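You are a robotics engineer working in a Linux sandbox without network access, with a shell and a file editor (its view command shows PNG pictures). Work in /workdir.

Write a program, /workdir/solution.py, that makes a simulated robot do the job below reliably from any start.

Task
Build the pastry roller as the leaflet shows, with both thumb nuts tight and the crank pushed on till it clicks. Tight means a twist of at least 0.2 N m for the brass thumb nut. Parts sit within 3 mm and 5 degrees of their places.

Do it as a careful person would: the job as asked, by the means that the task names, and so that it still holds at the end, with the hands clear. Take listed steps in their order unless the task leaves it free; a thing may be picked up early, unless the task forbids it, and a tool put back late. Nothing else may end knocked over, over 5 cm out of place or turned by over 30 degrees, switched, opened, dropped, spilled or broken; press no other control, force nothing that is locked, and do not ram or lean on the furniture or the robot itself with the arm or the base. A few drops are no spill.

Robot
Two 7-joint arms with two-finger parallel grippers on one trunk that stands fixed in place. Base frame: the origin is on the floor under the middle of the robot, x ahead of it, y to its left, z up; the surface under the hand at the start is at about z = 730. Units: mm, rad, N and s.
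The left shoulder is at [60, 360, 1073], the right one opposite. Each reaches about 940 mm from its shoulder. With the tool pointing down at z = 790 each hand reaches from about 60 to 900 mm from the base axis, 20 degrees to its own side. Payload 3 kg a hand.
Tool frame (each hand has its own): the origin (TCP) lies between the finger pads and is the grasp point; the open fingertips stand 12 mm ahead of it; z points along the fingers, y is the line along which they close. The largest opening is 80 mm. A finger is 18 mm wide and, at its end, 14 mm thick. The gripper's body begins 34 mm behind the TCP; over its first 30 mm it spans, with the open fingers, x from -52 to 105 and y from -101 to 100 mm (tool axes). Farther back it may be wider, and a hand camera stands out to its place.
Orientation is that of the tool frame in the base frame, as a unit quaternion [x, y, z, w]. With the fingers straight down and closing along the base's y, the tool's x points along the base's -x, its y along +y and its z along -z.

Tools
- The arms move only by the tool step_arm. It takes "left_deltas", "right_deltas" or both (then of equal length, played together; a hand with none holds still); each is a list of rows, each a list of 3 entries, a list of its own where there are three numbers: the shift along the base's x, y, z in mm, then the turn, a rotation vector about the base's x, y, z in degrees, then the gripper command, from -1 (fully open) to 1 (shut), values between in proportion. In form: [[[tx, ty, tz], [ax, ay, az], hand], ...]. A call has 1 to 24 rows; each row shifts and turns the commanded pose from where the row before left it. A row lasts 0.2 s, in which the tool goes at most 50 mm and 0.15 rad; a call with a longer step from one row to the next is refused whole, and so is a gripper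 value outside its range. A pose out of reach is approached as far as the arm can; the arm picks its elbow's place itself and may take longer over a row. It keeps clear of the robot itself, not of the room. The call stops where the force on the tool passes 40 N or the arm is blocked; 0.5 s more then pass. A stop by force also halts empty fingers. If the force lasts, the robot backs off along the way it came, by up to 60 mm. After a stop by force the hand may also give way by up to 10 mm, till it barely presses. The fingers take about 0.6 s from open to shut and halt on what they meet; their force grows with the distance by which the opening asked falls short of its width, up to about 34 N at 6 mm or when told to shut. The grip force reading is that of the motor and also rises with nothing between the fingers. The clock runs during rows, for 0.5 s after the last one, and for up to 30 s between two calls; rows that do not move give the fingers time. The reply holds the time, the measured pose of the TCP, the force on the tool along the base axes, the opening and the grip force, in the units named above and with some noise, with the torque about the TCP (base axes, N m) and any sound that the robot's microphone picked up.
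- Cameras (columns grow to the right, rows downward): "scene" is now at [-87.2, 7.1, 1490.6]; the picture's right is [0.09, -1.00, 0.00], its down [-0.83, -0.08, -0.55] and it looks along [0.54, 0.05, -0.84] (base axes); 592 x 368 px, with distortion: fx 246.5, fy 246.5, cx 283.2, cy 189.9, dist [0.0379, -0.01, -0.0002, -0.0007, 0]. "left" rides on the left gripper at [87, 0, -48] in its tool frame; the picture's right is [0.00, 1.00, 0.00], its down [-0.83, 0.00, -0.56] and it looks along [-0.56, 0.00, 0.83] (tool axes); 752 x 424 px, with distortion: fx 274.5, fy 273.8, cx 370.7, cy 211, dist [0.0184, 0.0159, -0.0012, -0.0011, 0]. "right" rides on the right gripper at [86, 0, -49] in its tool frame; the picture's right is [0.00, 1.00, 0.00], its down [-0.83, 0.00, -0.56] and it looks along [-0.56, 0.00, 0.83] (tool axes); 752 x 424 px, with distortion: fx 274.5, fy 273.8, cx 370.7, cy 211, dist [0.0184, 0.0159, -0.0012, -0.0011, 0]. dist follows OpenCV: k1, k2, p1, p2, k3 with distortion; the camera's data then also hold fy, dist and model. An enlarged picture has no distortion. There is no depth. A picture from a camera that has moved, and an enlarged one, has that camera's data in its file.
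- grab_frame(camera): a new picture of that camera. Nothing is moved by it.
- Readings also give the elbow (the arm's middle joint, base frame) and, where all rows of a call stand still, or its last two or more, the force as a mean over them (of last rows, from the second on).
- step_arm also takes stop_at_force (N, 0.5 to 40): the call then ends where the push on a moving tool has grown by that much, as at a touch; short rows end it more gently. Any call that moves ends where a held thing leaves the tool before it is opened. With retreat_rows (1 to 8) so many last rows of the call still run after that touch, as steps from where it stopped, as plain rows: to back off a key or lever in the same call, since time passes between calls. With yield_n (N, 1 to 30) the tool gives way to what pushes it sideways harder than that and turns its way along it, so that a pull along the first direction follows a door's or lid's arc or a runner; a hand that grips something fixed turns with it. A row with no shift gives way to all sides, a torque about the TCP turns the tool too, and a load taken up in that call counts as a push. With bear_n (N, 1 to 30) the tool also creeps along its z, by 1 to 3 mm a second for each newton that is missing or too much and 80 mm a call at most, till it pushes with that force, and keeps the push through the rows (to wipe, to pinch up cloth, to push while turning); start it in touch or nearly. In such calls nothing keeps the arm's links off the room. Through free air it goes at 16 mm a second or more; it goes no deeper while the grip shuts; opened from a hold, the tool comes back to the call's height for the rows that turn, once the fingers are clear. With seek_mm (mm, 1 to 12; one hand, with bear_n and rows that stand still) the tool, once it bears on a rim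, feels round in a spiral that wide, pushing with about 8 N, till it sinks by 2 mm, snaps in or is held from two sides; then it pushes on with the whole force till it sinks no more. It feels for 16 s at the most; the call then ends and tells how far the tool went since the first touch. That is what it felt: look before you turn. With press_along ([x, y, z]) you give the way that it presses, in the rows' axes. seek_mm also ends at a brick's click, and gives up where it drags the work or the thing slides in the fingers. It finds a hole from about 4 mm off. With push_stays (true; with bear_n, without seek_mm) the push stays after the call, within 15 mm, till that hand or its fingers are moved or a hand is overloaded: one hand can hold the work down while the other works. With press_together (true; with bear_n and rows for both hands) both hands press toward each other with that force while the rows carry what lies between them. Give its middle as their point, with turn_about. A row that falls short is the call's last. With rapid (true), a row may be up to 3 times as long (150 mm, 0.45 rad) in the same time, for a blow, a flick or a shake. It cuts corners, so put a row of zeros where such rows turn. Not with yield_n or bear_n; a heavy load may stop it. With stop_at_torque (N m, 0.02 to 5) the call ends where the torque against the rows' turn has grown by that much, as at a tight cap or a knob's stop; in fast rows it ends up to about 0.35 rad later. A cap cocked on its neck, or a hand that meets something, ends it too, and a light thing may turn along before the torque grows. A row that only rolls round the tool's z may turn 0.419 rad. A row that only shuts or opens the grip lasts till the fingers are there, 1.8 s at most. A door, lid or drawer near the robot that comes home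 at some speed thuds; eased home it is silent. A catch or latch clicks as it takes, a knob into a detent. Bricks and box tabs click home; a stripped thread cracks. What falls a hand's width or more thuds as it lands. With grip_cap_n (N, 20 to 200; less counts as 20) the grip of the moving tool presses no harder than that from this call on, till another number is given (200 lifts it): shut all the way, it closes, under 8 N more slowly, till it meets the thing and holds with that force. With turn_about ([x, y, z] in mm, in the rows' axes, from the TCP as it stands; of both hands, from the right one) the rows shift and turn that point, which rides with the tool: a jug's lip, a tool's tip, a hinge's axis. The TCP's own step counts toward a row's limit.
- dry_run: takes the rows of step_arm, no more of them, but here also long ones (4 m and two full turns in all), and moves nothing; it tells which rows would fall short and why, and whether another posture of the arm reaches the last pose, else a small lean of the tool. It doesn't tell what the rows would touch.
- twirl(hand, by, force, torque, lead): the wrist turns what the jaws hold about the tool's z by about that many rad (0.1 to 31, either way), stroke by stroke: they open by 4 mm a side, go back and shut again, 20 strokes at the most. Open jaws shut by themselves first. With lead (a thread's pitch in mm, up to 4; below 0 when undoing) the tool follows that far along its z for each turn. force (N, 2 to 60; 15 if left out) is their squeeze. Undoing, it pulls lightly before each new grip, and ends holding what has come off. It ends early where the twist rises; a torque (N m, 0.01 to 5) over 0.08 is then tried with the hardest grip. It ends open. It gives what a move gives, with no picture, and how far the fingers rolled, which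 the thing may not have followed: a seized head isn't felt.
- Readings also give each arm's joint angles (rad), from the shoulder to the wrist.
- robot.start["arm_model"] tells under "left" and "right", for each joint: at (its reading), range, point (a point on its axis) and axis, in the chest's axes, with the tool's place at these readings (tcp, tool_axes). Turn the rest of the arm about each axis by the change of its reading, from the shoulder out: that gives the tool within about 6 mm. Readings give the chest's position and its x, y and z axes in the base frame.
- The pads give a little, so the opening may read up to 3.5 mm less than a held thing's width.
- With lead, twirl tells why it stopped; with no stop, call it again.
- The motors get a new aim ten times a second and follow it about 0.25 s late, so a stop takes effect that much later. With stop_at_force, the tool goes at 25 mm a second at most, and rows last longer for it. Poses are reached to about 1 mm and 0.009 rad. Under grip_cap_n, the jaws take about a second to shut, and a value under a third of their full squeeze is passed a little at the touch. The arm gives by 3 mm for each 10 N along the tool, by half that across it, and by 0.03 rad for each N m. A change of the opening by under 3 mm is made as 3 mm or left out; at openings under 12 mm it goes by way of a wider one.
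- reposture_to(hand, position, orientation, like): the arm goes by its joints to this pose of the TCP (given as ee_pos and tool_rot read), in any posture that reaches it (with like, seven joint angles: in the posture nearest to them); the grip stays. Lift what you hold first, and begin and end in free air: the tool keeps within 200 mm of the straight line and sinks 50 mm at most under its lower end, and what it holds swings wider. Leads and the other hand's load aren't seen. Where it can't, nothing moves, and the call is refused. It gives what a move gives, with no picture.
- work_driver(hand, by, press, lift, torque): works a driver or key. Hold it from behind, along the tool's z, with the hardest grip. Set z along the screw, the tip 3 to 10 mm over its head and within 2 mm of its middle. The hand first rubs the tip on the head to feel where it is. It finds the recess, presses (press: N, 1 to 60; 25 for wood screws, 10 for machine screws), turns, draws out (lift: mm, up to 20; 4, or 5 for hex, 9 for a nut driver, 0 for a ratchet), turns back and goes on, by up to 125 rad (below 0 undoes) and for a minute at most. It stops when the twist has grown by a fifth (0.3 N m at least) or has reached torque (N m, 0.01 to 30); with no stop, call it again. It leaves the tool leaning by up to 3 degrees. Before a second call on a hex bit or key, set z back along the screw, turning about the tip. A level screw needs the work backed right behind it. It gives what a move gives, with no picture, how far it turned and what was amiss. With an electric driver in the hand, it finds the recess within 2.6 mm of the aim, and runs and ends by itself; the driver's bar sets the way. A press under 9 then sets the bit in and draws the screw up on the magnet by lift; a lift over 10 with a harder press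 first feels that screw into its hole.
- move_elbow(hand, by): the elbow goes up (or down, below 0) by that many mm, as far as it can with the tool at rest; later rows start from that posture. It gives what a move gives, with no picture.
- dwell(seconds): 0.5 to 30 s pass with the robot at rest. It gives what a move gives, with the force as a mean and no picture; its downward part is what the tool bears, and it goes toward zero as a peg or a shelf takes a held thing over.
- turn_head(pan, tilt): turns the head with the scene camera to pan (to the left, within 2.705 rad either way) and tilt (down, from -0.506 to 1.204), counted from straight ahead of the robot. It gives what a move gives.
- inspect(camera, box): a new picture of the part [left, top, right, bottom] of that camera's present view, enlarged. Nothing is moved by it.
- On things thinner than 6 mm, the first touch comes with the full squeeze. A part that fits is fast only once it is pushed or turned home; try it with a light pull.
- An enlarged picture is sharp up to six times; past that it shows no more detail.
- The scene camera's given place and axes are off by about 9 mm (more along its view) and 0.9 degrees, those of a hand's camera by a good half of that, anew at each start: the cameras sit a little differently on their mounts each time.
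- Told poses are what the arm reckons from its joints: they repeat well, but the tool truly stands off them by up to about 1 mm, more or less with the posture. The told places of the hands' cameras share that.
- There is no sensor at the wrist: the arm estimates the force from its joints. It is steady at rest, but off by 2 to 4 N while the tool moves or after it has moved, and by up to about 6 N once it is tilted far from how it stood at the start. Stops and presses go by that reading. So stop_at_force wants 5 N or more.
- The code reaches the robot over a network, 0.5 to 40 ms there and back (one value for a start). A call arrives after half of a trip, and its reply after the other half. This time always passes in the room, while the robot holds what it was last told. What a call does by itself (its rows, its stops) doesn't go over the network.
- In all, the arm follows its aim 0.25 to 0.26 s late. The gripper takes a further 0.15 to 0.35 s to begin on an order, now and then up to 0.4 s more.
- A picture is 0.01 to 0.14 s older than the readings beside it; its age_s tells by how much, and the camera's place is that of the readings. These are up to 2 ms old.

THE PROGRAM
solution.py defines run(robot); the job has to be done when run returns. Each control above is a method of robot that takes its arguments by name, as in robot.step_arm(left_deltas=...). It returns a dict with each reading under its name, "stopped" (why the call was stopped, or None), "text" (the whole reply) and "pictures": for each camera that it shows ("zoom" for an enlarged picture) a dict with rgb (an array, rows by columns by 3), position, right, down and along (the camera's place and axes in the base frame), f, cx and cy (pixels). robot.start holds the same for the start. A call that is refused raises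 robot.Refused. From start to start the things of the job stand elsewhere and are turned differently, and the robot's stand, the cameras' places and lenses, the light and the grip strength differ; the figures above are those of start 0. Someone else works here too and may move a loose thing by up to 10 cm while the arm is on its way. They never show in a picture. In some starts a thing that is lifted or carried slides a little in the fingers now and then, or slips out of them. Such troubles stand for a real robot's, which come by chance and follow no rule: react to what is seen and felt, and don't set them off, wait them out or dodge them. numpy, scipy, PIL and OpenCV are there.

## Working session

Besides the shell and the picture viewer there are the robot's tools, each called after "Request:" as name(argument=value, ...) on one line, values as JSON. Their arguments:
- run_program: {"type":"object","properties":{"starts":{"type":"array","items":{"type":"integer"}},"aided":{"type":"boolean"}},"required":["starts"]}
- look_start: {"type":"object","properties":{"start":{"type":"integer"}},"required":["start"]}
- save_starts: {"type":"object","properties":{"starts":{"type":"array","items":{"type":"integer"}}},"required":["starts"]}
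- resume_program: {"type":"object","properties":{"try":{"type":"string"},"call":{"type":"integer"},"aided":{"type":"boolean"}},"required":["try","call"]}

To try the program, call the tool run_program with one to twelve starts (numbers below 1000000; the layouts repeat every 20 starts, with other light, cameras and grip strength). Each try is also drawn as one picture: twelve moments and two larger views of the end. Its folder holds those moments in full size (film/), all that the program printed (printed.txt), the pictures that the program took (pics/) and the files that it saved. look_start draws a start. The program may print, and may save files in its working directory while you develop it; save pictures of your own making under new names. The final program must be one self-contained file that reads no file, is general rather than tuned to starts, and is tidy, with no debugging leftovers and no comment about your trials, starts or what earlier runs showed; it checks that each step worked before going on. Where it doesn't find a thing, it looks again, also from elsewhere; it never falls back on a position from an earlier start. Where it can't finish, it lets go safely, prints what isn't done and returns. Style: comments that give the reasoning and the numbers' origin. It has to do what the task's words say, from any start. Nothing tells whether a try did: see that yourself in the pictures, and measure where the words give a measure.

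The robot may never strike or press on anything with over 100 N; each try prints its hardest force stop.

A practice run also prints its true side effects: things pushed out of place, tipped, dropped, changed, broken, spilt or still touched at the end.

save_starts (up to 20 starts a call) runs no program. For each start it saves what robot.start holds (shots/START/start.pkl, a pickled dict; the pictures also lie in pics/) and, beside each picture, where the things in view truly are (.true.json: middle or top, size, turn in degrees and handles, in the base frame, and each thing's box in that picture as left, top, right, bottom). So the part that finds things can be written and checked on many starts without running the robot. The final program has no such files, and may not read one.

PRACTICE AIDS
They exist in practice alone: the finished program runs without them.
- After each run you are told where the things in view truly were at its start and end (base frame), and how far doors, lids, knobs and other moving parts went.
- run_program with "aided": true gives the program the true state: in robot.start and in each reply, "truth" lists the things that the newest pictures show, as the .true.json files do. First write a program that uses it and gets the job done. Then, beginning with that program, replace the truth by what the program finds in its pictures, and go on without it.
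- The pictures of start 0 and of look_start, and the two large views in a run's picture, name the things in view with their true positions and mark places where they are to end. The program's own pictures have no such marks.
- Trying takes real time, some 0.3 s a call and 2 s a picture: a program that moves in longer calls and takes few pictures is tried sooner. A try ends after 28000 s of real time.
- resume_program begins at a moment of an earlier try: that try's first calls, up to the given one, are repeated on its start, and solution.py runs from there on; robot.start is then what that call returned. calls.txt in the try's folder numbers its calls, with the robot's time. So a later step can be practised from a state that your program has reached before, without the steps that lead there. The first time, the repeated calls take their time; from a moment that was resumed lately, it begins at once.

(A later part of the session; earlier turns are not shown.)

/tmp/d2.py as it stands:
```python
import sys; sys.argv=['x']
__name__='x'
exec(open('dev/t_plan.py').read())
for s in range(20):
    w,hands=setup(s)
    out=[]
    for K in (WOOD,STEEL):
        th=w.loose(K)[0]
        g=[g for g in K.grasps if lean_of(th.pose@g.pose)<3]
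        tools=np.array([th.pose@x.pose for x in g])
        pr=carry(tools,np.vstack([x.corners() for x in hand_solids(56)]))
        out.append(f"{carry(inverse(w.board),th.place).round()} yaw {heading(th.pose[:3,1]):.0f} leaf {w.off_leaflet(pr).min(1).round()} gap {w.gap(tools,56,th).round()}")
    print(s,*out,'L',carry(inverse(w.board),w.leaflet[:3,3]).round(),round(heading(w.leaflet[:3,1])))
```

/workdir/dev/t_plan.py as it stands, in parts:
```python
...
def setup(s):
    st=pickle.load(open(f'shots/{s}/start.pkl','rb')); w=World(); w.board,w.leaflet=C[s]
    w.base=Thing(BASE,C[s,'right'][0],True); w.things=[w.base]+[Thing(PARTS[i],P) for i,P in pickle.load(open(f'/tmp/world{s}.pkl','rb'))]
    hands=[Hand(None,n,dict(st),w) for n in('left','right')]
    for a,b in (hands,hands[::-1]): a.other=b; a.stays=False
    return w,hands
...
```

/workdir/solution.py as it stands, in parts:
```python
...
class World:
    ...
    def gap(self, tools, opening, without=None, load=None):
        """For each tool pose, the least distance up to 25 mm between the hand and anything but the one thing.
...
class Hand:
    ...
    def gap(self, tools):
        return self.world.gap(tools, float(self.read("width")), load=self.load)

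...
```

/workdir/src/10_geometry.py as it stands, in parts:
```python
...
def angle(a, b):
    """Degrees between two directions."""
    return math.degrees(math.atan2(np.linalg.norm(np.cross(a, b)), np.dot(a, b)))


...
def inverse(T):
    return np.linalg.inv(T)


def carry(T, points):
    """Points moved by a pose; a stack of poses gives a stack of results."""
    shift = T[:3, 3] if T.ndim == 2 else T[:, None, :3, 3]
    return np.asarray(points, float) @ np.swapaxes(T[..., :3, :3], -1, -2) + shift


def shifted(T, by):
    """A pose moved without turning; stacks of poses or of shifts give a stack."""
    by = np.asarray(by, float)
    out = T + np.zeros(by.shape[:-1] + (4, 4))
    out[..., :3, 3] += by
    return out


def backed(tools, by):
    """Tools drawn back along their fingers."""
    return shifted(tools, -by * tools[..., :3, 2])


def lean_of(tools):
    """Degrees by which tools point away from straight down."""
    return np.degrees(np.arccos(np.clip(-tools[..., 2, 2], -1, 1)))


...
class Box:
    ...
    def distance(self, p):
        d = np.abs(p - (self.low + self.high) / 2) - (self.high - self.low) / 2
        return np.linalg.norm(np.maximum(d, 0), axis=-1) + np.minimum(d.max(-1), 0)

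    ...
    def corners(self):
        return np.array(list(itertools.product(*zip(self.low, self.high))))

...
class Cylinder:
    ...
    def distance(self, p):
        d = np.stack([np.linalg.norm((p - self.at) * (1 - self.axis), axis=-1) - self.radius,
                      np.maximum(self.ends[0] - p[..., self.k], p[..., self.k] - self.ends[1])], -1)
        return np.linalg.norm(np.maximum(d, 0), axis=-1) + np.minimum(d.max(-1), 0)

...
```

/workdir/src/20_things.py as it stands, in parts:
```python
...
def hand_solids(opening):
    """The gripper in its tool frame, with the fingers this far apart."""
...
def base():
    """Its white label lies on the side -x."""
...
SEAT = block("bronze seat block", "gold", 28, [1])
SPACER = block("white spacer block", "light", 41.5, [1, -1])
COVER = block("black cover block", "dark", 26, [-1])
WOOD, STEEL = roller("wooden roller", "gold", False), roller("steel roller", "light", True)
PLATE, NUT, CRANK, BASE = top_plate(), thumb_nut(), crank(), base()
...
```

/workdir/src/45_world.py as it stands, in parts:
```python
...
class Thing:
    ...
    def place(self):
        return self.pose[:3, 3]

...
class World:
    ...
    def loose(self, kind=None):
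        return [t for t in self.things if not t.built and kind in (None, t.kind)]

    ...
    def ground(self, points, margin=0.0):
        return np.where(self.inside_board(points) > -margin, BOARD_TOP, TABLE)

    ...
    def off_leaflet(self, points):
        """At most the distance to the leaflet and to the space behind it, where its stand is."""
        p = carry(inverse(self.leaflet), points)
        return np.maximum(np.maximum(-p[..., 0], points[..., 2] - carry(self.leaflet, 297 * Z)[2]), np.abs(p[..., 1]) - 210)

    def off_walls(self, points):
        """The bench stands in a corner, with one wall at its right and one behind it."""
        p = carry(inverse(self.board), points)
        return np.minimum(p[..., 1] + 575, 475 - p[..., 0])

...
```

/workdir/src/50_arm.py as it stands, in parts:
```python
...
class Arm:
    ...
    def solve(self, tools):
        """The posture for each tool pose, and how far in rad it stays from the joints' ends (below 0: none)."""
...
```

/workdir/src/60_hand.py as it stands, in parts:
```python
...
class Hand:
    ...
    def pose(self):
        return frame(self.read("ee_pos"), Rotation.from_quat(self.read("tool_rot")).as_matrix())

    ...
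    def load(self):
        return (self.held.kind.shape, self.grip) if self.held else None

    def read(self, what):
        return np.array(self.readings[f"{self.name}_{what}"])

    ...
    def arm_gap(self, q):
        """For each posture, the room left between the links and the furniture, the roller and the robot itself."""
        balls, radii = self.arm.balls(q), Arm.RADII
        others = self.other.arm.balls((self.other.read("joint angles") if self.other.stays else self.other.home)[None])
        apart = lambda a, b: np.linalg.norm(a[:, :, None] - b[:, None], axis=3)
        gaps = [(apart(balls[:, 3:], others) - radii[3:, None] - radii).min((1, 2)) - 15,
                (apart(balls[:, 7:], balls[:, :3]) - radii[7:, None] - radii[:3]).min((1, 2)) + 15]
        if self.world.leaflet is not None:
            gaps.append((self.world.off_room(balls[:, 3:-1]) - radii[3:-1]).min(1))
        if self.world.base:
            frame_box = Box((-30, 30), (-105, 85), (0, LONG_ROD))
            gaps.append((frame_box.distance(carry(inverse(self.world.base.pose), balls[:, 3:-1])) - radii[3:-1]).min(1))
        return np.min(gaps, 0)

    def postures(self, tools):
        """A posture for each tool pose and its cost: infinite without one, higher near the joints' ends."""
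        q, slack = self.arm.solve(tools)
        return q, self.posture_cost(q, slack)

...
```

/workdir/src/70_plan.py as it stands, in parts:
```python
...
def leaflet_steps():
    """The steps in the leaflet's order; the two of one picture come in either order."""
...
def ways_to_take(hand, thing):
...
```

```bash
cd /workdir; export OMP_NUM_THREADS=1; sed -i 's/g=\[g for g in K.grasps if lean_of(th.pose@g.pose)<3\]/tl=angle(th.pose[:3,2],Z); th.pose=laid_flat(K,th.pose,w); g=[g for g in K.grasps if lean_of(th.pose@g.pose)<3]/; s/ yaw {heading/ tl {tl:.0f} yaw {heading/' /tmp/d2.py; python /tmp/d2.py; python - <<'E'
import json,glob
for s in (4,8,10,13,14):
    T=json.load(open(glob.glob(f'/workdir/shots/{s}/pics/*scene*.true.json')[0]))
    T=T if isinstance(T,list) else T.get('things',T)
    for t in T:
        if any(w in t['name'] for w in('leaflet','board','wooden')): print(s,{k:v for k,v in t.items() if k!='box'})
E
```

```text
0 [120. 279.  18.] tl 0 yaw 90 leaf [101. 106.] gap [10. 10.] [ 30. 278.  19.] tl 0 yaw 90 leaf [107. 107.] gap [7. 7.] L [216. -69.  -4.] 90
1 [120. 275.  15.] tl 0 yaw 90 leaf [12. 12.] gap [4. 4.] [ 30. 275.  15.] tl 0 yaw 90 leaf [90. 90.] gap [10. 10.] L [198.  78.  -3.] 88
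2 [116. 280.  23.] tl 0 yaw 90 leaf [16. 16.] gap [8. 8.] [ 27. 280.  24.] tl 0 yaw 90 leaf [92. 92.] gap [10. 10.] L [214.  54.  -0.] 92
3 [121. 272.  26.] tl 6 yaw 90 leaf [60. 60.] gap [10. 10.] [ 31. 273.  25.] tl 0 yaw 90 leaf [128. 128.] gap [10. 10.] L [223. -31.   1.] 87
4 [114. 280.  15.] tl 0 yaw 90 leaf [16. 16.] gap [8. 8.] [ 25. 279.  16.] tl 0 yaw 90 leaf [85. 85.] gap [10. 10.] L [226.  36.   1.] 96
5 [115. 281.  20.] tl 0 yaw 89 leaf [39. 39.] gap [10. 10.] [ 26. 280.  22.] tl 0 yaw 90 leaf [116. 116.] gap [10. 10.] L [213.  20.  -3.] 86
6 [113. 277.  30.] tl 0 yaw 90 leaf [57. 57.] gap [10. 10.] [ 24. 277.  28.] tl 0 yaw 89 leaf [134. 134.] gap [10. 10.] L [228.  59.   0.] 87
7 [116. 279.  12.] tl 0 yaw 90 leaf [66. 66.] gap [10. 10.] [ 26. 279.  12.] tl 0 yaw 90 leaf [143. 143.] gap [6. 6.] L [238.  27.  -4.] 84
8 [116. 277.  17.] tl 0 yaw 90 leaf [38. 38.] gap [10. 10.] [ 26. 278.  18.] tl 0 yaw 90 leaf [114. 114.] gap [10. 10.] L [235.  28.  -1.] 92
9 [119. 272.  17.] tl 0 yaw 90 leaf [49. 49.] gap [10. 10.] [ 28. 272.  15.] tl 0 yaw 90 leaf [80. 80.] gap [10. 10.] L [227. -22.  -3.] 98
10 [115. 281.  22.] tl 0 yaw 90 leaf [37. 37.] gap [10. 10.] [ 25. 281.  20.] tl 0 yaw 90 leaf [115. 115.] gap [10. 10.] L [232.  96.   2.] 91
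11 [119. 273.  22.] tl 0 yaw 90 leaf [87. 91.] gap [10. 10.] [ 28. 273.  21.] tl 0 yaw 90 leaf [94. 94.] gap [10. 10.] L [210. -58.  -0.] 92
12 [120. 278.  15.] tl 0 yaw 90 leaf [45. 45.] gap [10. 10.] [ 31. 279.  15.] tl 0 yaw 91 leaf [114. 114.] gap [10. 10.] L [227.  -3.   1.] 88
13 [118. 277.  16.] tl 0 yaw 90 leaf [40. 40.] gap [10. 10.] [ 29. 278.  14.] tl 0 yaw 90 leaf [117. 117.] gap [10. 10.] L [220.  58.   0.] 86
14 [115. 271.  25.] tl 8 yaw 90 leaf [106.  82.] gap [10. 10.] [ 25. 272.  25.] tl 0 yaw 90 leaf [128. 128.] gap [10. 10.] L [205. -90.   1.] 96
15 [118. 274.  23.] tl 0 yaw 90 leaf [69. 69.] gap [10. 10.] [ 28. 274.  22.] tl 0 yaw 90 leaf [146. 146.] gap [5. 5.] L [228.  16.  -1.] 81
16 [113. 285.  13.] tl 0 yaw 90 leaf [23. 23.] gap [10. 10.] [ 24. 284.  13.] tl 0 yaw 90 leaf [90. 90.] gap [10. 10.] L [216.  31.   0.] 93
17 [118. 271.  18.] tl 0 yaw 90 leaf [20. 20.] gap [10. 10.] [ 28. 271.  18.] tl 0 yaw 90 leaf [84. 84.] gap [6. 6.] L [239.  23.   2.] 99
18 [113. 268.  28.] tl 0 yaw 90 leaf [35. 35.] gap [10. 10.] [ 23. 267.  28.] tl 0 yaw 90 leaf [112. 112.] gap [10. 10.] L [206.  46.  -1.] 86
19 [128. 281.  19.] tl 0 yaw 90 leaf [20. 20.] gap [10. 10.] [ 38. 283.  18.] tl 0 yaw 90 leaf [68. 68.] gap [10. 10.] L [204.  15.   4.] 95
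4 {'name': 'wooden roller', 'centre': [511.0, 262.0, 758.0], 'size': [40.0, 40.0, 166.0], 'yaw': 180.0, 'tilt': 90, 'foot_top_z': [737.0, 779.0]}
4 {'name': 'roller leaflet', 'centre': [718.0, 26.0, 863.0], 'size': [420.0, 193.0, 265.0], 'yaw': -86.0, 'tilt': 0, 'foot_top_z': [730.0, 995.0]}
4 {'name': 'green prep board', 'centre': [395.0, -13.0, 737.0], 'size': [800.0, 340.0, 14.0], 'yaw': -90.0, 'tilt': 0, 'foot_top_z': [730.0, 744.0]}
8 {'name': 'wooden roller', 'centre': [561.0, 262.0, 758.0], 'size': [40.0, 40.0, 166.0], 'yaw': 180.0, 'tilt': 90, 'foot_top_z': [737.0, 779.0]}
8 {'name': 'roller leaflet', 'centre': [776.0, 20.0, 863.0], 'size': [420.0, 193.0, 265.0], 'yaw': -88.0, 'tilt': 0, 'foot_top_z': [730.0, 995.0]}
8 {'name': 'green prep board', 'centre': [445.0, -13.0, 737.0], 'size': [800.0, 340.0, 14.0], 'yaw': -90.0, 'tilt': 0, 'foot_top_z': [730.0, 744.0]}
10 {'name': 'wooden roller', 'centre': [661.0, 312.0, 758.0], 'size': [40.0, 40.0, 166.0], 'yaw': -180.0, 'tilt': 90, 'foot_top_z': [737.0, 779.0]}
10 {'name': 'green prep board', 'centre': [545.0, 37.0, 737.0], 'size': [800.0, 340.0, 14.0], 'yaw': -90.0, 'tilt': 0, 'foot_top_z': [730.0, 744.0]}
10 {'name': 'roller leaflet', 'centre': [863.0, 130.0, 863.0], 'size': [420.0, 193.0, 265.0], 'yaw': -90.0, 'tilt': 0, 'foot_top_z': [730.0, 995.0]}
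13 {'name': 'wooden roller', 'centre': [611.0, 262.0, 758.0], 'size': [40.0, 40.0, 166.0], 'yaw': -180.0, 'tilt': 90, 'foot_top_z': [737.0, 779.0]}
13 {'name': 'roller leaflet', 'centre': [811.0, 37.0, 863.0], 'size': [420.0, 193.0, 265.0], 'yaw': -95.0, 'tilt': 0, 'foot_top_z': [730.0, 995.0]}
13 {'name': 'green prep board', 'centre': [495.0, -13.0, 737.0], 'size': [800.0, 340.0, 14.0], 'yaw': -90.0, 'tilt': 0, 'foot_top_z': [730.0, 744.0]}
14 {'name': 'wooden roller', 'centre': [511.0, 212.0, 758.0], 'size': [40.0, 40.0, 166.0], 'yaw': -180.0, 'tilt': 90, 'foot_top_z': [737.0, 779.0]}
14 {'name': 'green prep board', 'centre': [395.0, -63.0, 737.0], 'size': [800.0, 340.0, 14.0], 'yaw': -90.0, 'tilt': 0, 'foot_top_z': [730.0, 744.0]}
14 {'name': 'roller leaflet', 'centre': [686.0, -144.0, 863.0], 'size': [420.0, 193.0, 265.0], 'yaw': -88.0, 'tilt': 0, 'foot_top_z': [730.0, 995.0]}
```

```bash
cd /workdir; export OMP_NUM_THREADS=1; python - <<'E'
import re
p='src/60_hand.py'; s=open(p).read()
s=s.replace("balls[:, 3:-1])) - radii[3:-1]).min(1))\n        return np.min","balls[:, 3:-2])) - radii[3:-2]).min(1))\n        return np.min")
open(p,'w').write(s)
E
cat > /tmp/d3.py <<'E'
import sys; sys.argv=['x']
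__name__='x'
exec(open('dev/t_plan.py').read())
for s in (4,8,10,13,14):
    w,hands=setup(s)
    th=w.loose(WOOD)[0]; h=hands[0]
    tools=np.array([th.pose@x.pose for x in WOOD.grasps[6:8]])
    q,sl=h.arm.solve(tools); print(s,q,sl,h.arm_gap(q),len(ways_to_take(h,th)))
E
python /tmp/d3.py; (python dev/t_plan.py 0 1 2 3 4 5 6 7 8 9 > /tmp/p1.txt &  python dev/t_plan.py 10 11 12 13 14 15 16 17 18 19 >/tmp/p2.txt; wait); cat /tmp/p1.txt /tmp/p2.txt
```

```text
4 [[ 0.22  0.44 -0.01  2.48 -0.01  0.22 -1.35]
 [ 0.22  0.44 -0.01  2.48 -0.01  0.22  1.79]] [0.56 0.28] [63.93 63.93] 9
8 [[ 0.2   0.51 -0.    2.32 -0.    0.31 -1.37]
 [ 0.2   0.51 -0.    2.32 -0.    0.31  1.77]] [0.72 0.3 ] [91.35 91.35] 11
10 [[ 0.08  0.68 -0.    1.98 -0.    0.49 -1.49]
 [ 0.08  0.68 -0.    1.98 -0.    0.49  1.65]] [1.05 0.43] [83.82 83.82] 12
13 [[ 0.18  0.59 -0.    2.15 -0.    0.4  -1.4 ]
 [ 0.18  0.59 -0.    2.15 -0.    0.4   1.74]] [0.89 0.34] [92.11 92.11] 12
14 [[ 0.5   0.47 -0.15  2.51 -0.03  0.06 -1.18]
 [ 0.5   0.47 -0.15  2.51 -0.03  0.06  1.97]] [0.53 0.11] [68.61 68.61] 3
0 bronz:r18/0>0(2) bronz:r18/0>0(2) woode:l40/0>0(2) white:r18/0>0(1) white:l18/0>0(1) steel:l40/0>0(2) black:l18/0>0(1) black:r58/0>0(2) top p:r13/0>0(1) thumb:l26/0>0(2) !!no hand can get at the thumb nut 21s
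1 bronz:l18/0>0(1) bronz:r58/0>0(2) woode:l40/10>10(2) white:l18/0>0(1) white:r18/2>10(1) steel:l40/0>0(2) black:l18/0>0(1) black:r18/0>0(1) top p:r13/0>0(1) thumb:r26/0>0(2) thumb:r26/4>0(2) ASIDE crank:r7/0 [ 544. -270.] up0 ASIDE crank:r22/10 [ 544. -270.] up0 ASIDE crank:r22/10 [ 544. -270.] up0 ASIDE crank:r22/10 [ 544. -270.] up0 ASIDE crank:r22/10 [ 544. -270.] up0 ASIDE crank:r22/10 [ 544. -270.] up0 !!STUCK 17s
2 bronz:r18/0>0(1) bronz:l58/9>10(3) woode:l40/10>10(2) white:r18/0>0(1) white:l18/1>0(1) steel:l40/0>0(2) black:r18/0>0(1) black:l18/10>10(2) top p:r13/10>10(2) thumb:l26/0>0(2) thumb:r26/10>10(2) ASIDE crank:r7/0 [ 547. -275.] up0 ASIDE crank:r22/10 [ 547. -275.] up0 ASIDE crank:r22/10 [ 547. -275.] up0 ASIDE crank:r22/10 [ 547. -275.] up0 ASIDE crank:r22/10 [ 547. -275.] up0 ASIDE crank:r22/10 [ 547. -275.] up0 !!STUCK 28s
3 bronz:r18/0>0(2) bronz:r58/0>0(3) woode:l40/6>0(2) white:l18/2>10(1) white:r58/0>0(2) steel:l40/0>0(2) black:l18/0>0(1) black:r18/10>10(2) top p:r13/0>0(2) thumb:r26/0>0(2) thumb:r26/0>0(2) ASIDE crank:r22/2 [ 517. -219.] up10 !!no hand can get at the crank 16s
4 bronz:r18/14>0(2) bronz:l58/10>10(3) woode:l40/10>10(2) white:l18/0>0(1) white:r18/0>0(2) steel:l40/0>0(2) black:r18/0>0(1) black:r18/0>0(2) top p:r13/0>0(1) thumb:l26/0>0(2) !!no hand can get at the thumb nut 19s
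5 bronz:l18/0>0(1) bronz:l58/0>0(2) woode:l40/10>10(2) white:r18/0>0(1) white:r18/10>10(2) steel:l40/0>0(2) black:r18/0>0(1) black:r18/3>10(2) top p:r13/2>0(1) thumb:r26/0>0(2) thumb:l26/10>10(3) ASIDE crank:r7/0 [ 564. -227.] up0 ASIDE crank:r22/10 [ 564. -227.] up0 ASIDE crank:r22/10 [ 564. -227.] up0 ASIDE crank:r22/10 [ 564. -227.] up0 ASIDE crank:r22/10 [ 564. -227.] up0 ASIDE crank:r22/10 [ 564. -227.] up0 !!STUCK 19s
6 bronz:r18/11>0(2) bronz:l58/0>0(2) woode:l40/0>0(2) white:r18/0>0(1) white:r18/2>10(1) steel:l40/0>0(2) black:l18/0>0(1) black:r18/10>10(2) top p:r13/0>0(1) thumb:r26/0>0(2) thumb:r26/0>0(2) ASIDE crank:r7/20 [ 387. -273.] up10 ASIDE crank:r7/0 [ 387. -273.] up10 ASIDE crank:r7/0 [ 387. -273.] up10 ASIDE crank:r7/0 [ 387. -273.] up10 ASIDE crank:r7/0 [ 387. -273.] up10 ASIDE crank:r7/0 [ 387. -273.] up10 !!STUCK 24s
7 bronz:r18/0>0(1) bronz:r18/0>0(2) woode:l40/0>0(2) white:r18/0>0(1) white:r18/0>0(1) steel:l40/0>0(2) black:r18/30>30(5) black:r58/20>20(5) top p:r13/0>0(1) thumb:l26/0>0(2) thumb:l26/0>0(2) ASIDE crank:r7/20 [ 469. -325.] up0 ASIDE crank:r7/0 [ 469. -325.] up0 ASIDE crank:r7/0 [ 469. -325.] up0 ASIDE crank:r7/0 [ 469. -325.] up0 ASIDE crank:r7/0 [ 469. -325.] up0 ASIDE crank:r7/0 [ 469. -325.] up0 !!STUCK 28s
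8 bronz:r18/8>10(2) bronz:r58/10>10(4) woode:l40/10>10(2) white:r18/0>0(1) white:r18/0>0(1) steel:l40/0>0(2) black:l18/0>0(1) black:r58/20>20(4) top p:r13/0>0(1) thumb:r26/0>0(2) thumb:l26/0>0(2) ASIDE crank:r7/10 [ 523. -272.] up0 ASIDE crank:r22/10 [ 523. -272.] up0 ASIDE crank:r22/10 [ 523. -272.] up0 ASIDE crank:r22/10 [ 523. -272.] up0 ASIDE crank:r22/10 [ 523. -272.] up0 ASIDE crank:r22/10 [ 523. -272.] up0 !!STUCK 19s
9 bronz:r18/0>0(1) bronz:r18/14>20(3) woode:l40/10>10(2) white:r18/0>0(1) white:r58/30>30(9) steel:l40/0>0(2) black:r18/14>10(2) black:r18/20>20(5) top p:l13/20>20(4) thumb:r26/0>0(2) !!no hand can get at the thumb nut 14s
10 bronz:l18/0>0(1) bronz:r18/0>0(1) woode:l40/10>10(2) white:r18/0>0(1) white:l18/10>10(2) steel:l40/0>0(2) black:r18/0>0(1) black:r58/0>0(3) top p:r13/0>0(1) thumb:r26/0>0(3) !!no hand can get at the thumb nut 13s
11 !!no hand can get at the bronze seat block 2s
12 bronz:r18/0>0(1) bronz:l58/0>0(2) woode:l40/0>0(2) white:l18/0>0(1) white:r18/0>0(1) steel:l40/0>0(2) black:l18/0>0(1) ASIDE black:l58/0 [ 357. -156.] up90 ASIDE black:r58/0 [ 501. -180.] up90 ASIDE black:r58/0 [ 501. -180.] up90 ASIDE black:r58/0 [ 501. -180.] up90 ASIDE black:r58/0 [ 501. -180.] up90 !!STUCK top p:r13/0>0(1) thumb:l26/0>0(2) thumb:r26/20>20(4) ASIDE crank:l7/10 [ 318. -201.] up10 ASIDE crank:l7/0 [ 318. -201.] up0 ASIDE crank:l7/0 [ 318. -201.] up0 ASIDE crank:l7/0 [ 318. -201.] up0 ASIDE crank:l7/0 [ 318. -201.] up0 ASIDE crank:l7/0 [ 318. -201.] up0 !!STUCK 26s
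13 bronz:r18/0>0(1) bronz:r18/0>0(1) woode:l40/10>10(2) white:l18/0>0(1) white:r58/10>10(3) steel:l40/0>0(2) black:r18/0>0(1) black:r18/12>0(2) top p:r13/0>0(1) thumb:r26/0>0(2) thumb:r26/0>0(2) ASIDE crank:r7/0 [ 461. -271.] up0 ASIDE crank:r7/0 [ 461. -271.] up0 ASIDE crank:r7/0 [ 461. -271.] up0 ASIDE crank:r7/0 [ 461. -271.] up0 ASIDE crank:r7/0 [ 461. -271.] up0 ASIDE crank:r7/0 [ 461. -271.] up0 !!STUCK 21s
14 bronz:l18/0>0(1) bronz:r18/0>0(1) woode:l40/8>0(3) white:r18/0>0(1) white:l18/2>10(1) steel:l40/0>0(2) black:l18/10>10(2) !!no hand can get at the black cover block 10s
15 bronz:l58/0>0(2) bronz:r18/0>0(3) woode:l40/10>10(2) white:r18/0>0(1) white:l18/10>10(2) steel:l40/0>0(2) black:r18/0>0(1) black:l18/2>0(1) top p:r13/0>0(1) thumb:r26/0>0(2) thumb:l26/0>0(2) ASIDE crank:r7/0 [ 457. -318.] up10 ASIDE crank:r7/0 [ 457. -318.] up10 ASIDE crank:r7/0 [ 457. -318.] up10 ASIDE crank:r7/0 [ 457. -318.] up10 ASIDE crank:r7/0 [ 457. -318.] up10 ASIDE crank:r7/0 [ 457. -318.] up10 !!STUCK 27s
16 bronz:r18/0>0(1) bronz:l18/0>0(1) woode:l40/10>10(2) white:r18/19>10(2) white:l58/10>10(3) steel:l40/0>0(2) black:l58/0>0(2) black:r18/20>20(3) top p:r13/0>0(1) thumb:r26/0>0(2) thumb:r26/0>0(2) ASIDE crank:r7/10 [ 521. -281.] up10 ASIDE crank:r7/0 [ 521. -281.] up10 ASIDE crank:r7/0 [ 521. -281.] up10 ASIDE crank:r7/0 [ 521. -281.] up10 ASIDE crank:r7/0 [ 521. -281.] up10 ASIDE crank:r7/0 [ 521. -281.] up10 !!STUCK 17s
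17 bronz:r18/20>20(3) bronz:l18/20>20(5) woode:l40/0>0(2) white:r18/8>10(2) white:l58/7>10(2) steel:l40/0>0(2) black:r18/0>0(1) black:r18/20>20(4) top p:r13/0>0(1) thumb:r26/10>10(2) !!no hand can get at the thumb nut 16s
18 bronz:r18/0>0(1) bronz:r18/3>10(1) woode:l40/10>10(2) white:r18/0>0(1) white:l18/10>10(2) steel:l40/0>0(2) black:r18/0>0(1) black:l18/0>0(2) top p:l13/10>10(3) thumb:r26/0>0(2) thumb:r26/40>50(11) ASIDE crank:r7/10 [ 493. -237.] up0 ASIDE crank:r22/10 [ 493. -237.] up0 ASIDE crank:r22/10 [ 493. -237.] up0 ASIDE crank:r22/10 [ 493. -237.] up0 ASIDE crank:r22/10 [ 493. -237.] up0 ASIDE crank:r22/10 [ 493. -237.] up0 !!STUCK 16s
19 bronz:r18/0>0(1) ASIDE bronz:r58/10 [456. -13.] up90 bronz:l58/50>40(12) woode:l40/10>10(2) white:r18/0>0(1) white:l18/21>10(2) steel:l40/0>0(2) black:r18/0>0(1) black:r18/0>0(2) !!no hand can get at the top plate 11s
```

```bash
cd /workdir; export OMP_NUM_THREADS=1; cat > dev/t_why.py <<'E'
import sys; args=sys.argv[1:]; sys.argv=['x']
__name__='x'
exec(open('dev/t_plan.py').read())
for a in args:
    s,k=a.split(':'); s=int(s); K=globals()[k]
    w,hands=setup(s)
    order=[SEAT,WOOD,SPACER,STEEL,COVER,PLATE,NUT,CRANK]
    G=leaflet_steps()
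    for steps in G[:order.index(K)]:
        for st in steps:
            th=w.loose(st.kind)[0]; th.pose=w.base.pose@st.places[0]; th.built=True
    for th in w.loose(K):
        n=[len(ways_to_take(h,th)) for h in hands]
        print(s,k,th.place.round(),'base',carry(inverse(w.base.pose),th.place).round(),'board',carry(inverse(w.board),th.place).round(),'tilt',round(angle(th.pose[:3,2],Z)),'leaf',w.off_leaflet(th.place).round(),'ways',n)
        if sum(n)==0:
            for wd in {g.width for g in K.grasps}:
                tools=th.pose@np.array([g.pose for g in K.grasps if g.width==wd]); tools=tools[lean_of(tools)<62]
                if not len(tools): continue
                pr=carry(tools,np.vstack([x.corners() for x in hand_solids(wd+8)]))
                gr=(pr[...,2]-w.ground(pr,4)).min(1); lf=w.off_leaflet(pr).min(1)-8; wl=w.off_walls(pr).min(1)-8
                things=w.things; g=np.min([w.gap(backed(tools,d),wd+8,th) for d in (0,20,45)],0)
                pc=np.min([h.postures(tools)[1] for h in hands],0)
                o=np.argsort(-g)[:4]
                print('   width',wd,len(tools),'reach',np.isfinite(pc).sum(),'gap ok',(g>2).sum(),'best',[(int(lean_of(tools[i])),g[i].round(1),gr[i].round(),lf[i].round(),wl[i].round(),pc[i].round()) for i in o])
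E
python dev/t_why.py 0:NUT 4:NUT 9:NUT 10:NUT 17:NUT 11:SEAT 14:COVER 18:NUT 19:PLATE 3:CRANK | sed 's/np.float64//g'
```

```text
0 NUT [529.   5. 747.] base [105. -51.  10.] board [141. -28.   5.] tilt 0 leaf 69.0 ways [0, 0]
   width 25.5 1104 reach 66 gap ok 3 best [(0, (3.3), (3.0), (11.0), (232.0), (inf)), (0, (3.3), (3.0), (6.0), (227.0), (inf)), (0, (2.4), (3.0), (2.0), (222.0), (inf)), (9, (2.0), (2.0), (6.0), (219.0), (inf))]
0 NUT [ 336. -111.  748.] base [ -88. -168.   10.] board [ -52. -146.    6.] tilt 0 leaf 237.0 ways [67, 71]
4 NUT [ 357. -148.  748.] base [ -68. -156.   10.] board [ -39. -130.    7.] tilt 0 leaf 246.0 ways [36, 57]
4 NUT [ 247. -386.  748.] base [-178. -394.   10.] board [-148. -369.    9.] tilt 0 leaf 363.0 ways [0, 0]
   width 25.5 1104 reach 206 gap ok 159 best [(0, (4.3), (4.0), (311.0), (99.0), (inf)), (0, (4.3), (4.0), (295.0), (99.0), (inf)), (0, (4.3), (4.0), (288.0), (133.0), (inf)), (0, (4.3), (4.0), (288.0), (97.0), (inf))]
9 NUT [ 489. -298.  748.] base [-186. -354.    8.] board [-152. -338.    2.] tilt 0 leaf 369.0 ways [27, 136]
9 NUT [ 841. -343.  740.] base [ 165. -400.    2.] board [ 199. -383.   -1.] tilt 180 leaf 144.0 ways [0, 0]
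   width 25.5 552 reach 182 gap ok 0 best [(0, (-2.1), (-2.0), (81.0), (78.0), (inf)), (0, (-2.1), (-2.0), (92.0), (78.0), (1.0)), (0, (-2.1), (-2.0), (79.0), (81.0), (inf)), (0, (-2.1), (-2.0), (90.0), (81.0), (1.0))]
10 NUT [ 391. -316.  748.] base [-184. -374.    9.] board [-154. -347.    8.] tilt 0 leaf 352.0 ways [2, 111]
10 NUT [ 355. -173.  743.] base [-221. -231.    4.] board [-190. -204.    2.] tilt 90 leaf 376.0 ways [0, 0]
   width 25.5 450 reach 384 gap ok 0 best [(0, (-2.4), (-2.0), (300.0), (316.0), (0.0)), (0, (-2.4), (-2.0), (300.0), (260.0), (1.0)), (0, (-2.4), (-2.0), (301.0), (310.0), (0.0)), (0, (-2.4), (-2.0), (301.0), (254.0), (1.0))]
17 NUT [ 559. -359.  747.] base [ 133. -314.   10.] board [ 172. -300.    4.] tilt 0 leaf 102.0 ways [0, 54]
17 NUT [ 347. -262.  747.] base [ -80. -217.   10.] board [ -42. -205.    6.] tilt 0 leaf 274.0 ways [0, 0]
   width 25.5 1104 reach 902 gap ok 48 best [(0, (2.9), (3.0), (203.0), (263.0), (2.0)), (0, (2.9), (3.0), (203.0), (289.0), (1.0)), (0, (2.9), (3.0), (205.0), (284.0), (1.0)), (0, (2.9), (3.0), (205.0), (259.0), (2.0))]
11 SEAT [722.  -7. 752.] base [ 97. -13.  14.] board [130.   3.  13.] tilt 0 leaf 73.0 ways [0, 0]
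   width 18 110 reach 0 gap ok 0 best [(29, (-3.4), (9.0), (-3.0), (210.0), (inf)), (29, (-3.4), (9.0), (-3.0), (210.0), (inf)), (20, (-4.2), (-1.0), (31.0), (273.0), (inf)), (19, (-4.4), (9.0), (-4.0), (211.0), (inf))]
   width 58 110 reach 0 gap ok 3 best [(10, (5.1), (11.0), (18.0), (242.0), (inf)), (0, (5.1), (12.0), (12.0), (235.0), (inf)), (20, (3.1), (10.0), (23.0), (250.0), (inf)), (0, (1.9), (2.0), (7.0), (235.0), (inf))]
11 SEAT [735. -88. 752.] base [111. -94.  14.] board [144. -78.  12.] tilt 0 leaf 64.0 ways [0, 0]
   width 18 110 reach 3 gap ok 0 best [(0, (1.6), (12.0), (3.0), (221.0), (inf)), (0, (1.6), (12.0), (3.0), (221.0), (inf)), (49, (-0.9), (-1.0), (31.0), (268.0), (inf)), (39, (-1.3), (-1.0), (29.0), (263.0), (inf))]
   width 58 110 reach 8 gap ok 17 best [(0, (11.7), (12.0), (14.0), (236.0), (inf)), (0, (11.7), (12.0), (14.0), (240.0), (inf)), (10, (10.3), (10.0), (14.0), (241.0), (inf)), (10, (10.3), (10.0), (14.0), (238.0), (inf))]
14 COVER [ 525. -154.  750.] base [  98. -112.   13.] board [130. -93.  20.] tilt 0 leaf 74.0 ways [0, 0]
   width 18 110 reach 28 gap ok 0 best [(59, (0.6), (1.0), (27.0), (265.0), (3.0)), (59, (-0.9), (1.0), (19.0), (258.0), (3.0)), (49, (-2.0), (7.0), (30.0), (262.0), (3.0)), (49, (-2.2), (-2.0), (30.0), (266.0), (2.0))]
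   width 58 110 reach 10 gap ok 7 best [(0, (9.3), (9.0), (19.0), (242.0), (inf)), (0, (9.3), (9.0), (14.0), (235.0), (inf)), (0, (8.0), (9.0), (8.0), (228.0), (inf)), (9, (7.9), (8.0), (30.0), (244.0), (inf))]
14 COVER [ 303. -284.  750.] base [-123. -242.   12.] board [ -91. -223.   21.] tilt 0 leaf 278.0 ways [28, 27]
18 NUT [ 438. -337.  748.] base [ -36. -394.   10.] board [  -0. -381.    0.] tilt 0 leaf 228.0 ways [0, 102]
18 NUT [ 634. -342.  743.] base [ 161. -399.    6.] board [ 196. -384.   -5.] tilt 90 leaf 220.0 ways [0, 30]
19 PLATE [421. 267. 728.] base [-203.  260.  -11.] board [-161.  292.  -14.] tilt 0 leaf 289.0 ways [0, 0]
   width 13 32 reach 32 gap ok 0 best [(0, (1.0), (1.0), (224.0), (524.0), (1.0)), (0, (1.0), (1.0), (224.0), (524.0), (1.0)), (9, (-0.4), (-0.0), (221.0), (524.0), (1.0)), (9, (-0.4), (-0.0), (221.0), (524.0), (1.0))]
3 CRANK [ 343. -260.  748.] base [-131. -317.    9.] board [ -99. -297.   17.] tilt 11 leaf 270.0 ways [4, 15]
```

```bash
cd /workdir; export OMP_NUM_THREADS=1; cat > /tmp/d1.py <<'E'
import sys; sys.argv=['x']
__name__='x'
exec(open('dev/t_plan.py').read())
w,hands=setup(0)
G=leaflet_steps()
for steps in G[:-1]:
  for st in steps:
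    th=w.loose(st.kind)[0]; th.pose=w.base.pose@st.places[0]; th.built=True
st=G[-1][0]; h=hands[1]
def gaps(tool,op):
    out=[]
    for s in hand_solids(op):
        out.append(min(s.distance(carry(inverse(tool),t.skin)).min() for t in w.things if t.built))
    return np.round(out,1)
for g in CRANK.grasps:
  if g.cost==0:
   for p in st.places[[2,7]]:
    tool=w.base.pose@shifted(p,-2*Y)@g.pose
    if lean_of(tool)<50: print(round(float(lean_of(tool))),(inverse(w.base.pose)@tool)[:3,3].round(1),(inverse(w.base.pose)@tool)[:3,0].round(2),gaps(tool,34),h.postures(tool[None]))
print([(g.cost,g.width,g.pose[:3,3]) for g in CRANK.grasps if g.cost==0]); print(h.arm.low,h.arm.high)
E
python /tmp/d1.py; ls runs/013_start0/film runs/014_start0/film
```

```text
10 [ -0. -96.  91.] [-0.   -0.98 -0.17] [ 6.1  8.2  7.3  6.1  8.2  7.3  1.1 12.   7.1 62.1 83.6] (array([[ 0.46,  0.28,  0.25,  2.51,  0.26,  0.26, -1.12]]), array([0.39]))
10 [ -0. -96.  91.] [ 0.   -0.98 -0.17] [ 6.1  8.2  7.3  6.1  8.2  7.3  1.1 12.   7.1 62.1 83.6] (array([[ 0.46,  0.28,  0.25,  2.51,  0.26,  0.26, -1.12]]), array([0.39]))
[(0, 22, array([ 0. , -8. ,  5.5])), (0, 22, array([ 0. , -8. , -5.5]))]
[-2.86 -1.73 -2.86  0.1  -2.86 -0.58 -3.65] [2.86 1.73 2.86 3.04 2.86 3.12 2.08]
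runs/013_start0/film:
00_409s.png
01_409s.png
02_431s.png
03_431s.png
04_431s.png
05_431s.png
06_454s.png
07_454s.png
08_454s.png
09_454s.png
10_458s.png
11_458s.png

runs/014_start0/film:
00_0s.png
01_7s.png
02_14s.png
03_25s.png
04_30s.png
05_36s.png
06_43s.png
07_50s.png
08_56s.png
09_68s.png
10_75s.png
11_75s.png
```

```bash
cd /workdir; python - <<'E'
import cv2,numpy as np,glob
fs=sorted(glob.glob('runs/013_start0/film/*.png'))
print(cv2.imread(fs[0]).shape)
ims=[cv2.imread(f) for f in (fs[2],fs[6])]+[cv2.imread(f) for f in sorted(glob.glob('runs/014_start0/film/*.png'))[4:6]]
cv2.imwrite('/tmp/a.png',np.vstack([np.hstack(ims[:2]),np.hstack(ims[2:])]))
E
```

```text
(400, 640, 3)
```

View /tmp/a.png

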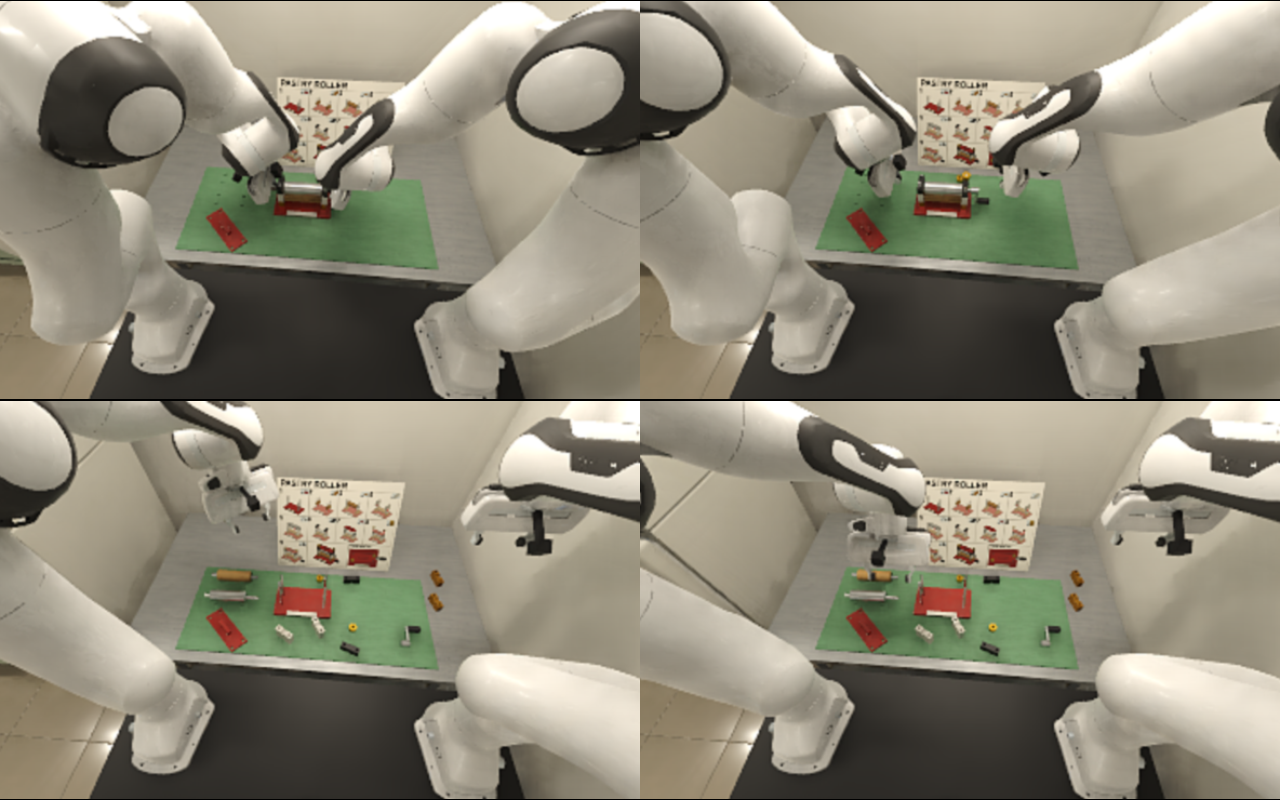

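```bash
cd /workdir; head -12 runs/014_start0/calls.txt | cut -c1-200; tail -2 runs/014_start0/calls.txt | cut -c1-200; ls runs/014_start0/pics | head -8; du -sh runs; df -h . | tail -1; cat runs/013_start0/printed.txt | cut -c1-260 | tail -32; grep -h -i twirl -A1 runs/0*/printed.txt | cut -c1-400 | head -12
```

```text
1 1.2 s step_arm
2 2.1 s step_arm
3 3.6 s reposture_to
4 4.8 s reposture_to
5 4.8 s inspect
6 4.9 s inspect
7 6.6 s reposture_to
8 8.1 s reposture_to
9 10.9 s reposture_to
10 13.6 s reposture_to
11 13.6 s inspect
12 15.7 s reposture_to
64 72.4 s inspect
65 74.7 s reposture_to
000_left.json
000_left.png
000_right.json
000_right.png
000_scene.json
000_scene.png
005_zoom.json
005_zoom.png
862M	runs
/dev/vda        252G  2.3G   79G   3% /
grip [294.6, -265.5, 753.9] F [-1.1, 1.1, 1.1] w 21.1 34.3 {}
up [294.4, -264.3, 804.5] F [-1.5, -0.1, -1.1] w 21.1 34.0 {}
mid [424.6, -93.0, 849.9] F [-0.4, -0.3, 0.5] w 21.1 33.4 {}
STOP stopped in row 13 (left hand): the force on the tool changed by as much as was asked; the commanded pose now lies on the row's line, as far along as the tool got
move left [425 140 830] err [ 1.1 11.  -0.2] [ 0.12  0.16 -0.03] [-2.5, 0.3, -0.5] 0.0 []
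[424.0, -40.5, 828.2] [-0.5, -2.7, 0.3] [-2.6, 0.4, -0.7] None
[424.0, -39.9, 828.4] [0.4, -3.7, -0.9] [-2.6, 1.4, -0.6] None
[424.8, -39.0, 828.6] [-1.1, -5.1, 0.4] [-1.5, 3.1, -1.2] None
[424.9, -38.7, 828.5] [-0.7, -6.3, 0.0] [-1.3, 4.9, -1.1] None
[424.9, -38.5, 828.4] [-0.7, -6.7, 0.0] [-1.4, 5.3, -1.1] None
[425.1, -37.8, 828.2] [-0.8, -7.9, 0.1] [-1.0, 6.5, -0.4] None
[424.8, -36.9, 828.4] [-0.6, -9.6, -0.8] [-1.1, 6.4, -0.7] None
[424.9, -36.8, 828.3] [-0.9, -11.9, 0.7] [-1.1, 6.8, -0.5] None
[424.9, -36.7, 828.3] [-0.8, -14.5, -0.5] [-1.1, 6.9, -0.6] None
[425.0, -36.6, 828.2] [-0.9, -17.2, 1.1] [-1.0, 7.2, -0.6] None
[425.1, -36.5, 828.1] [-0.7, -19.6, -0.3] [-1.0, 7.4, -0.6] None
[425.2, -36.5, 828.1] [-0.7, -19.5, -0.2] [-1.1, 7.4, -0.6] None
[425.5, -35.6, 827.9] [-1.0, -20.3, 0.5] [-1.0, 7.5, -0.6] None
[425.4, -34.4, 827.7] [-1.3, -21.9, 1.1] [-1.0, 7.6, -0.6] None
[425.4, -34.4, 827.7] [-1.5, -22.4, 1.2] [-1.0, 7.8, -0.6] None
[425.4, -33.2, 827.7] [-1.2, -23.9, 1.8] [-1.1, 8.0, -0.6] snap
back [425.4, -33.2, 827.7] [-1.1, -20.1, 1.7] [-1.0, 7.7, -0.7] None
back [424.7, -33.5, 827.6] [-0.3, -10.7, -0.8] [-0.9, 7.0, -0.6] None
back [424.7, -33.5, 827.6] [-0.3, -8.6, -0.5] [-1.0, 6.9, -0.6] None
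back [424.5, -34.6, 827.7] [0.8, -5.1, -0.7] [-0.6, 5.5, 0.2] None
back [424.0, -35.6, 827.7] [-0.3, -2.5, 0.0] [-1.0, 3.0, -1.0] None
back [424.1, -36.3, 827.9] [-0.1, 0.9, -0.9] [-0.8, 1.6, -1.1] None
grip [424.3, -36.3, 827.9] F [-0.1, 0.1, 2.2] w 40.0 0.3 {}
dw [424.5, -119.3, 900.6] F [-1.5, 0.6, 2.1] w 40.0 0.2 {}
twirl [444.6, -12.4, 878.8] F [-0.6, 1.8, 0.3] w 38.8 0.1 {'fingers rolled': 16.581, 'strokes': 6}
264.4 [0.546, 0.23, 0.185, 2.339, -0.098, 0.574, 1.695] [-0.21, -0.09, 0.2]
--
twirl [444.9, -12.6, 876.0] F [-0.7, 0.3, 0.9] w 38.8 0.1 {'fingers rolled': 15.708, 'strokes': 6}
326.7 [0.614, 0.237, 0.119, 2.33, -0.072, 0.585, 1.689] [-0.15, -0.09, 0.16]
twirl [445.0, -12.9, 874.5] F [-0.7, 0.1, 0.6] w 38.8 0.0 {'stopped': 'the twist at the wrist rose to the torque asked for', 'fingers rolled': 5.445, 'strokes': 4}
362.9 [0.478, 0.244, 0.25, 2.335, -0.117, 0.574, 0.679] [-0.18, -0.23, 0.21]
twirl [445.1, -12.9, 874.5] F [-2.0, 0.9, -0.4] w 39.1 0.2 {'stopped': 'the twist at the wrist rose to the torque asked for', 'fingers rolled': 0.035, 'strokes': 2}
375.1 [0.483, 0.244, 0.243, 2.337, -0.108, 0.571, 0.728] [-0.07, -0.3, 0.05]
```

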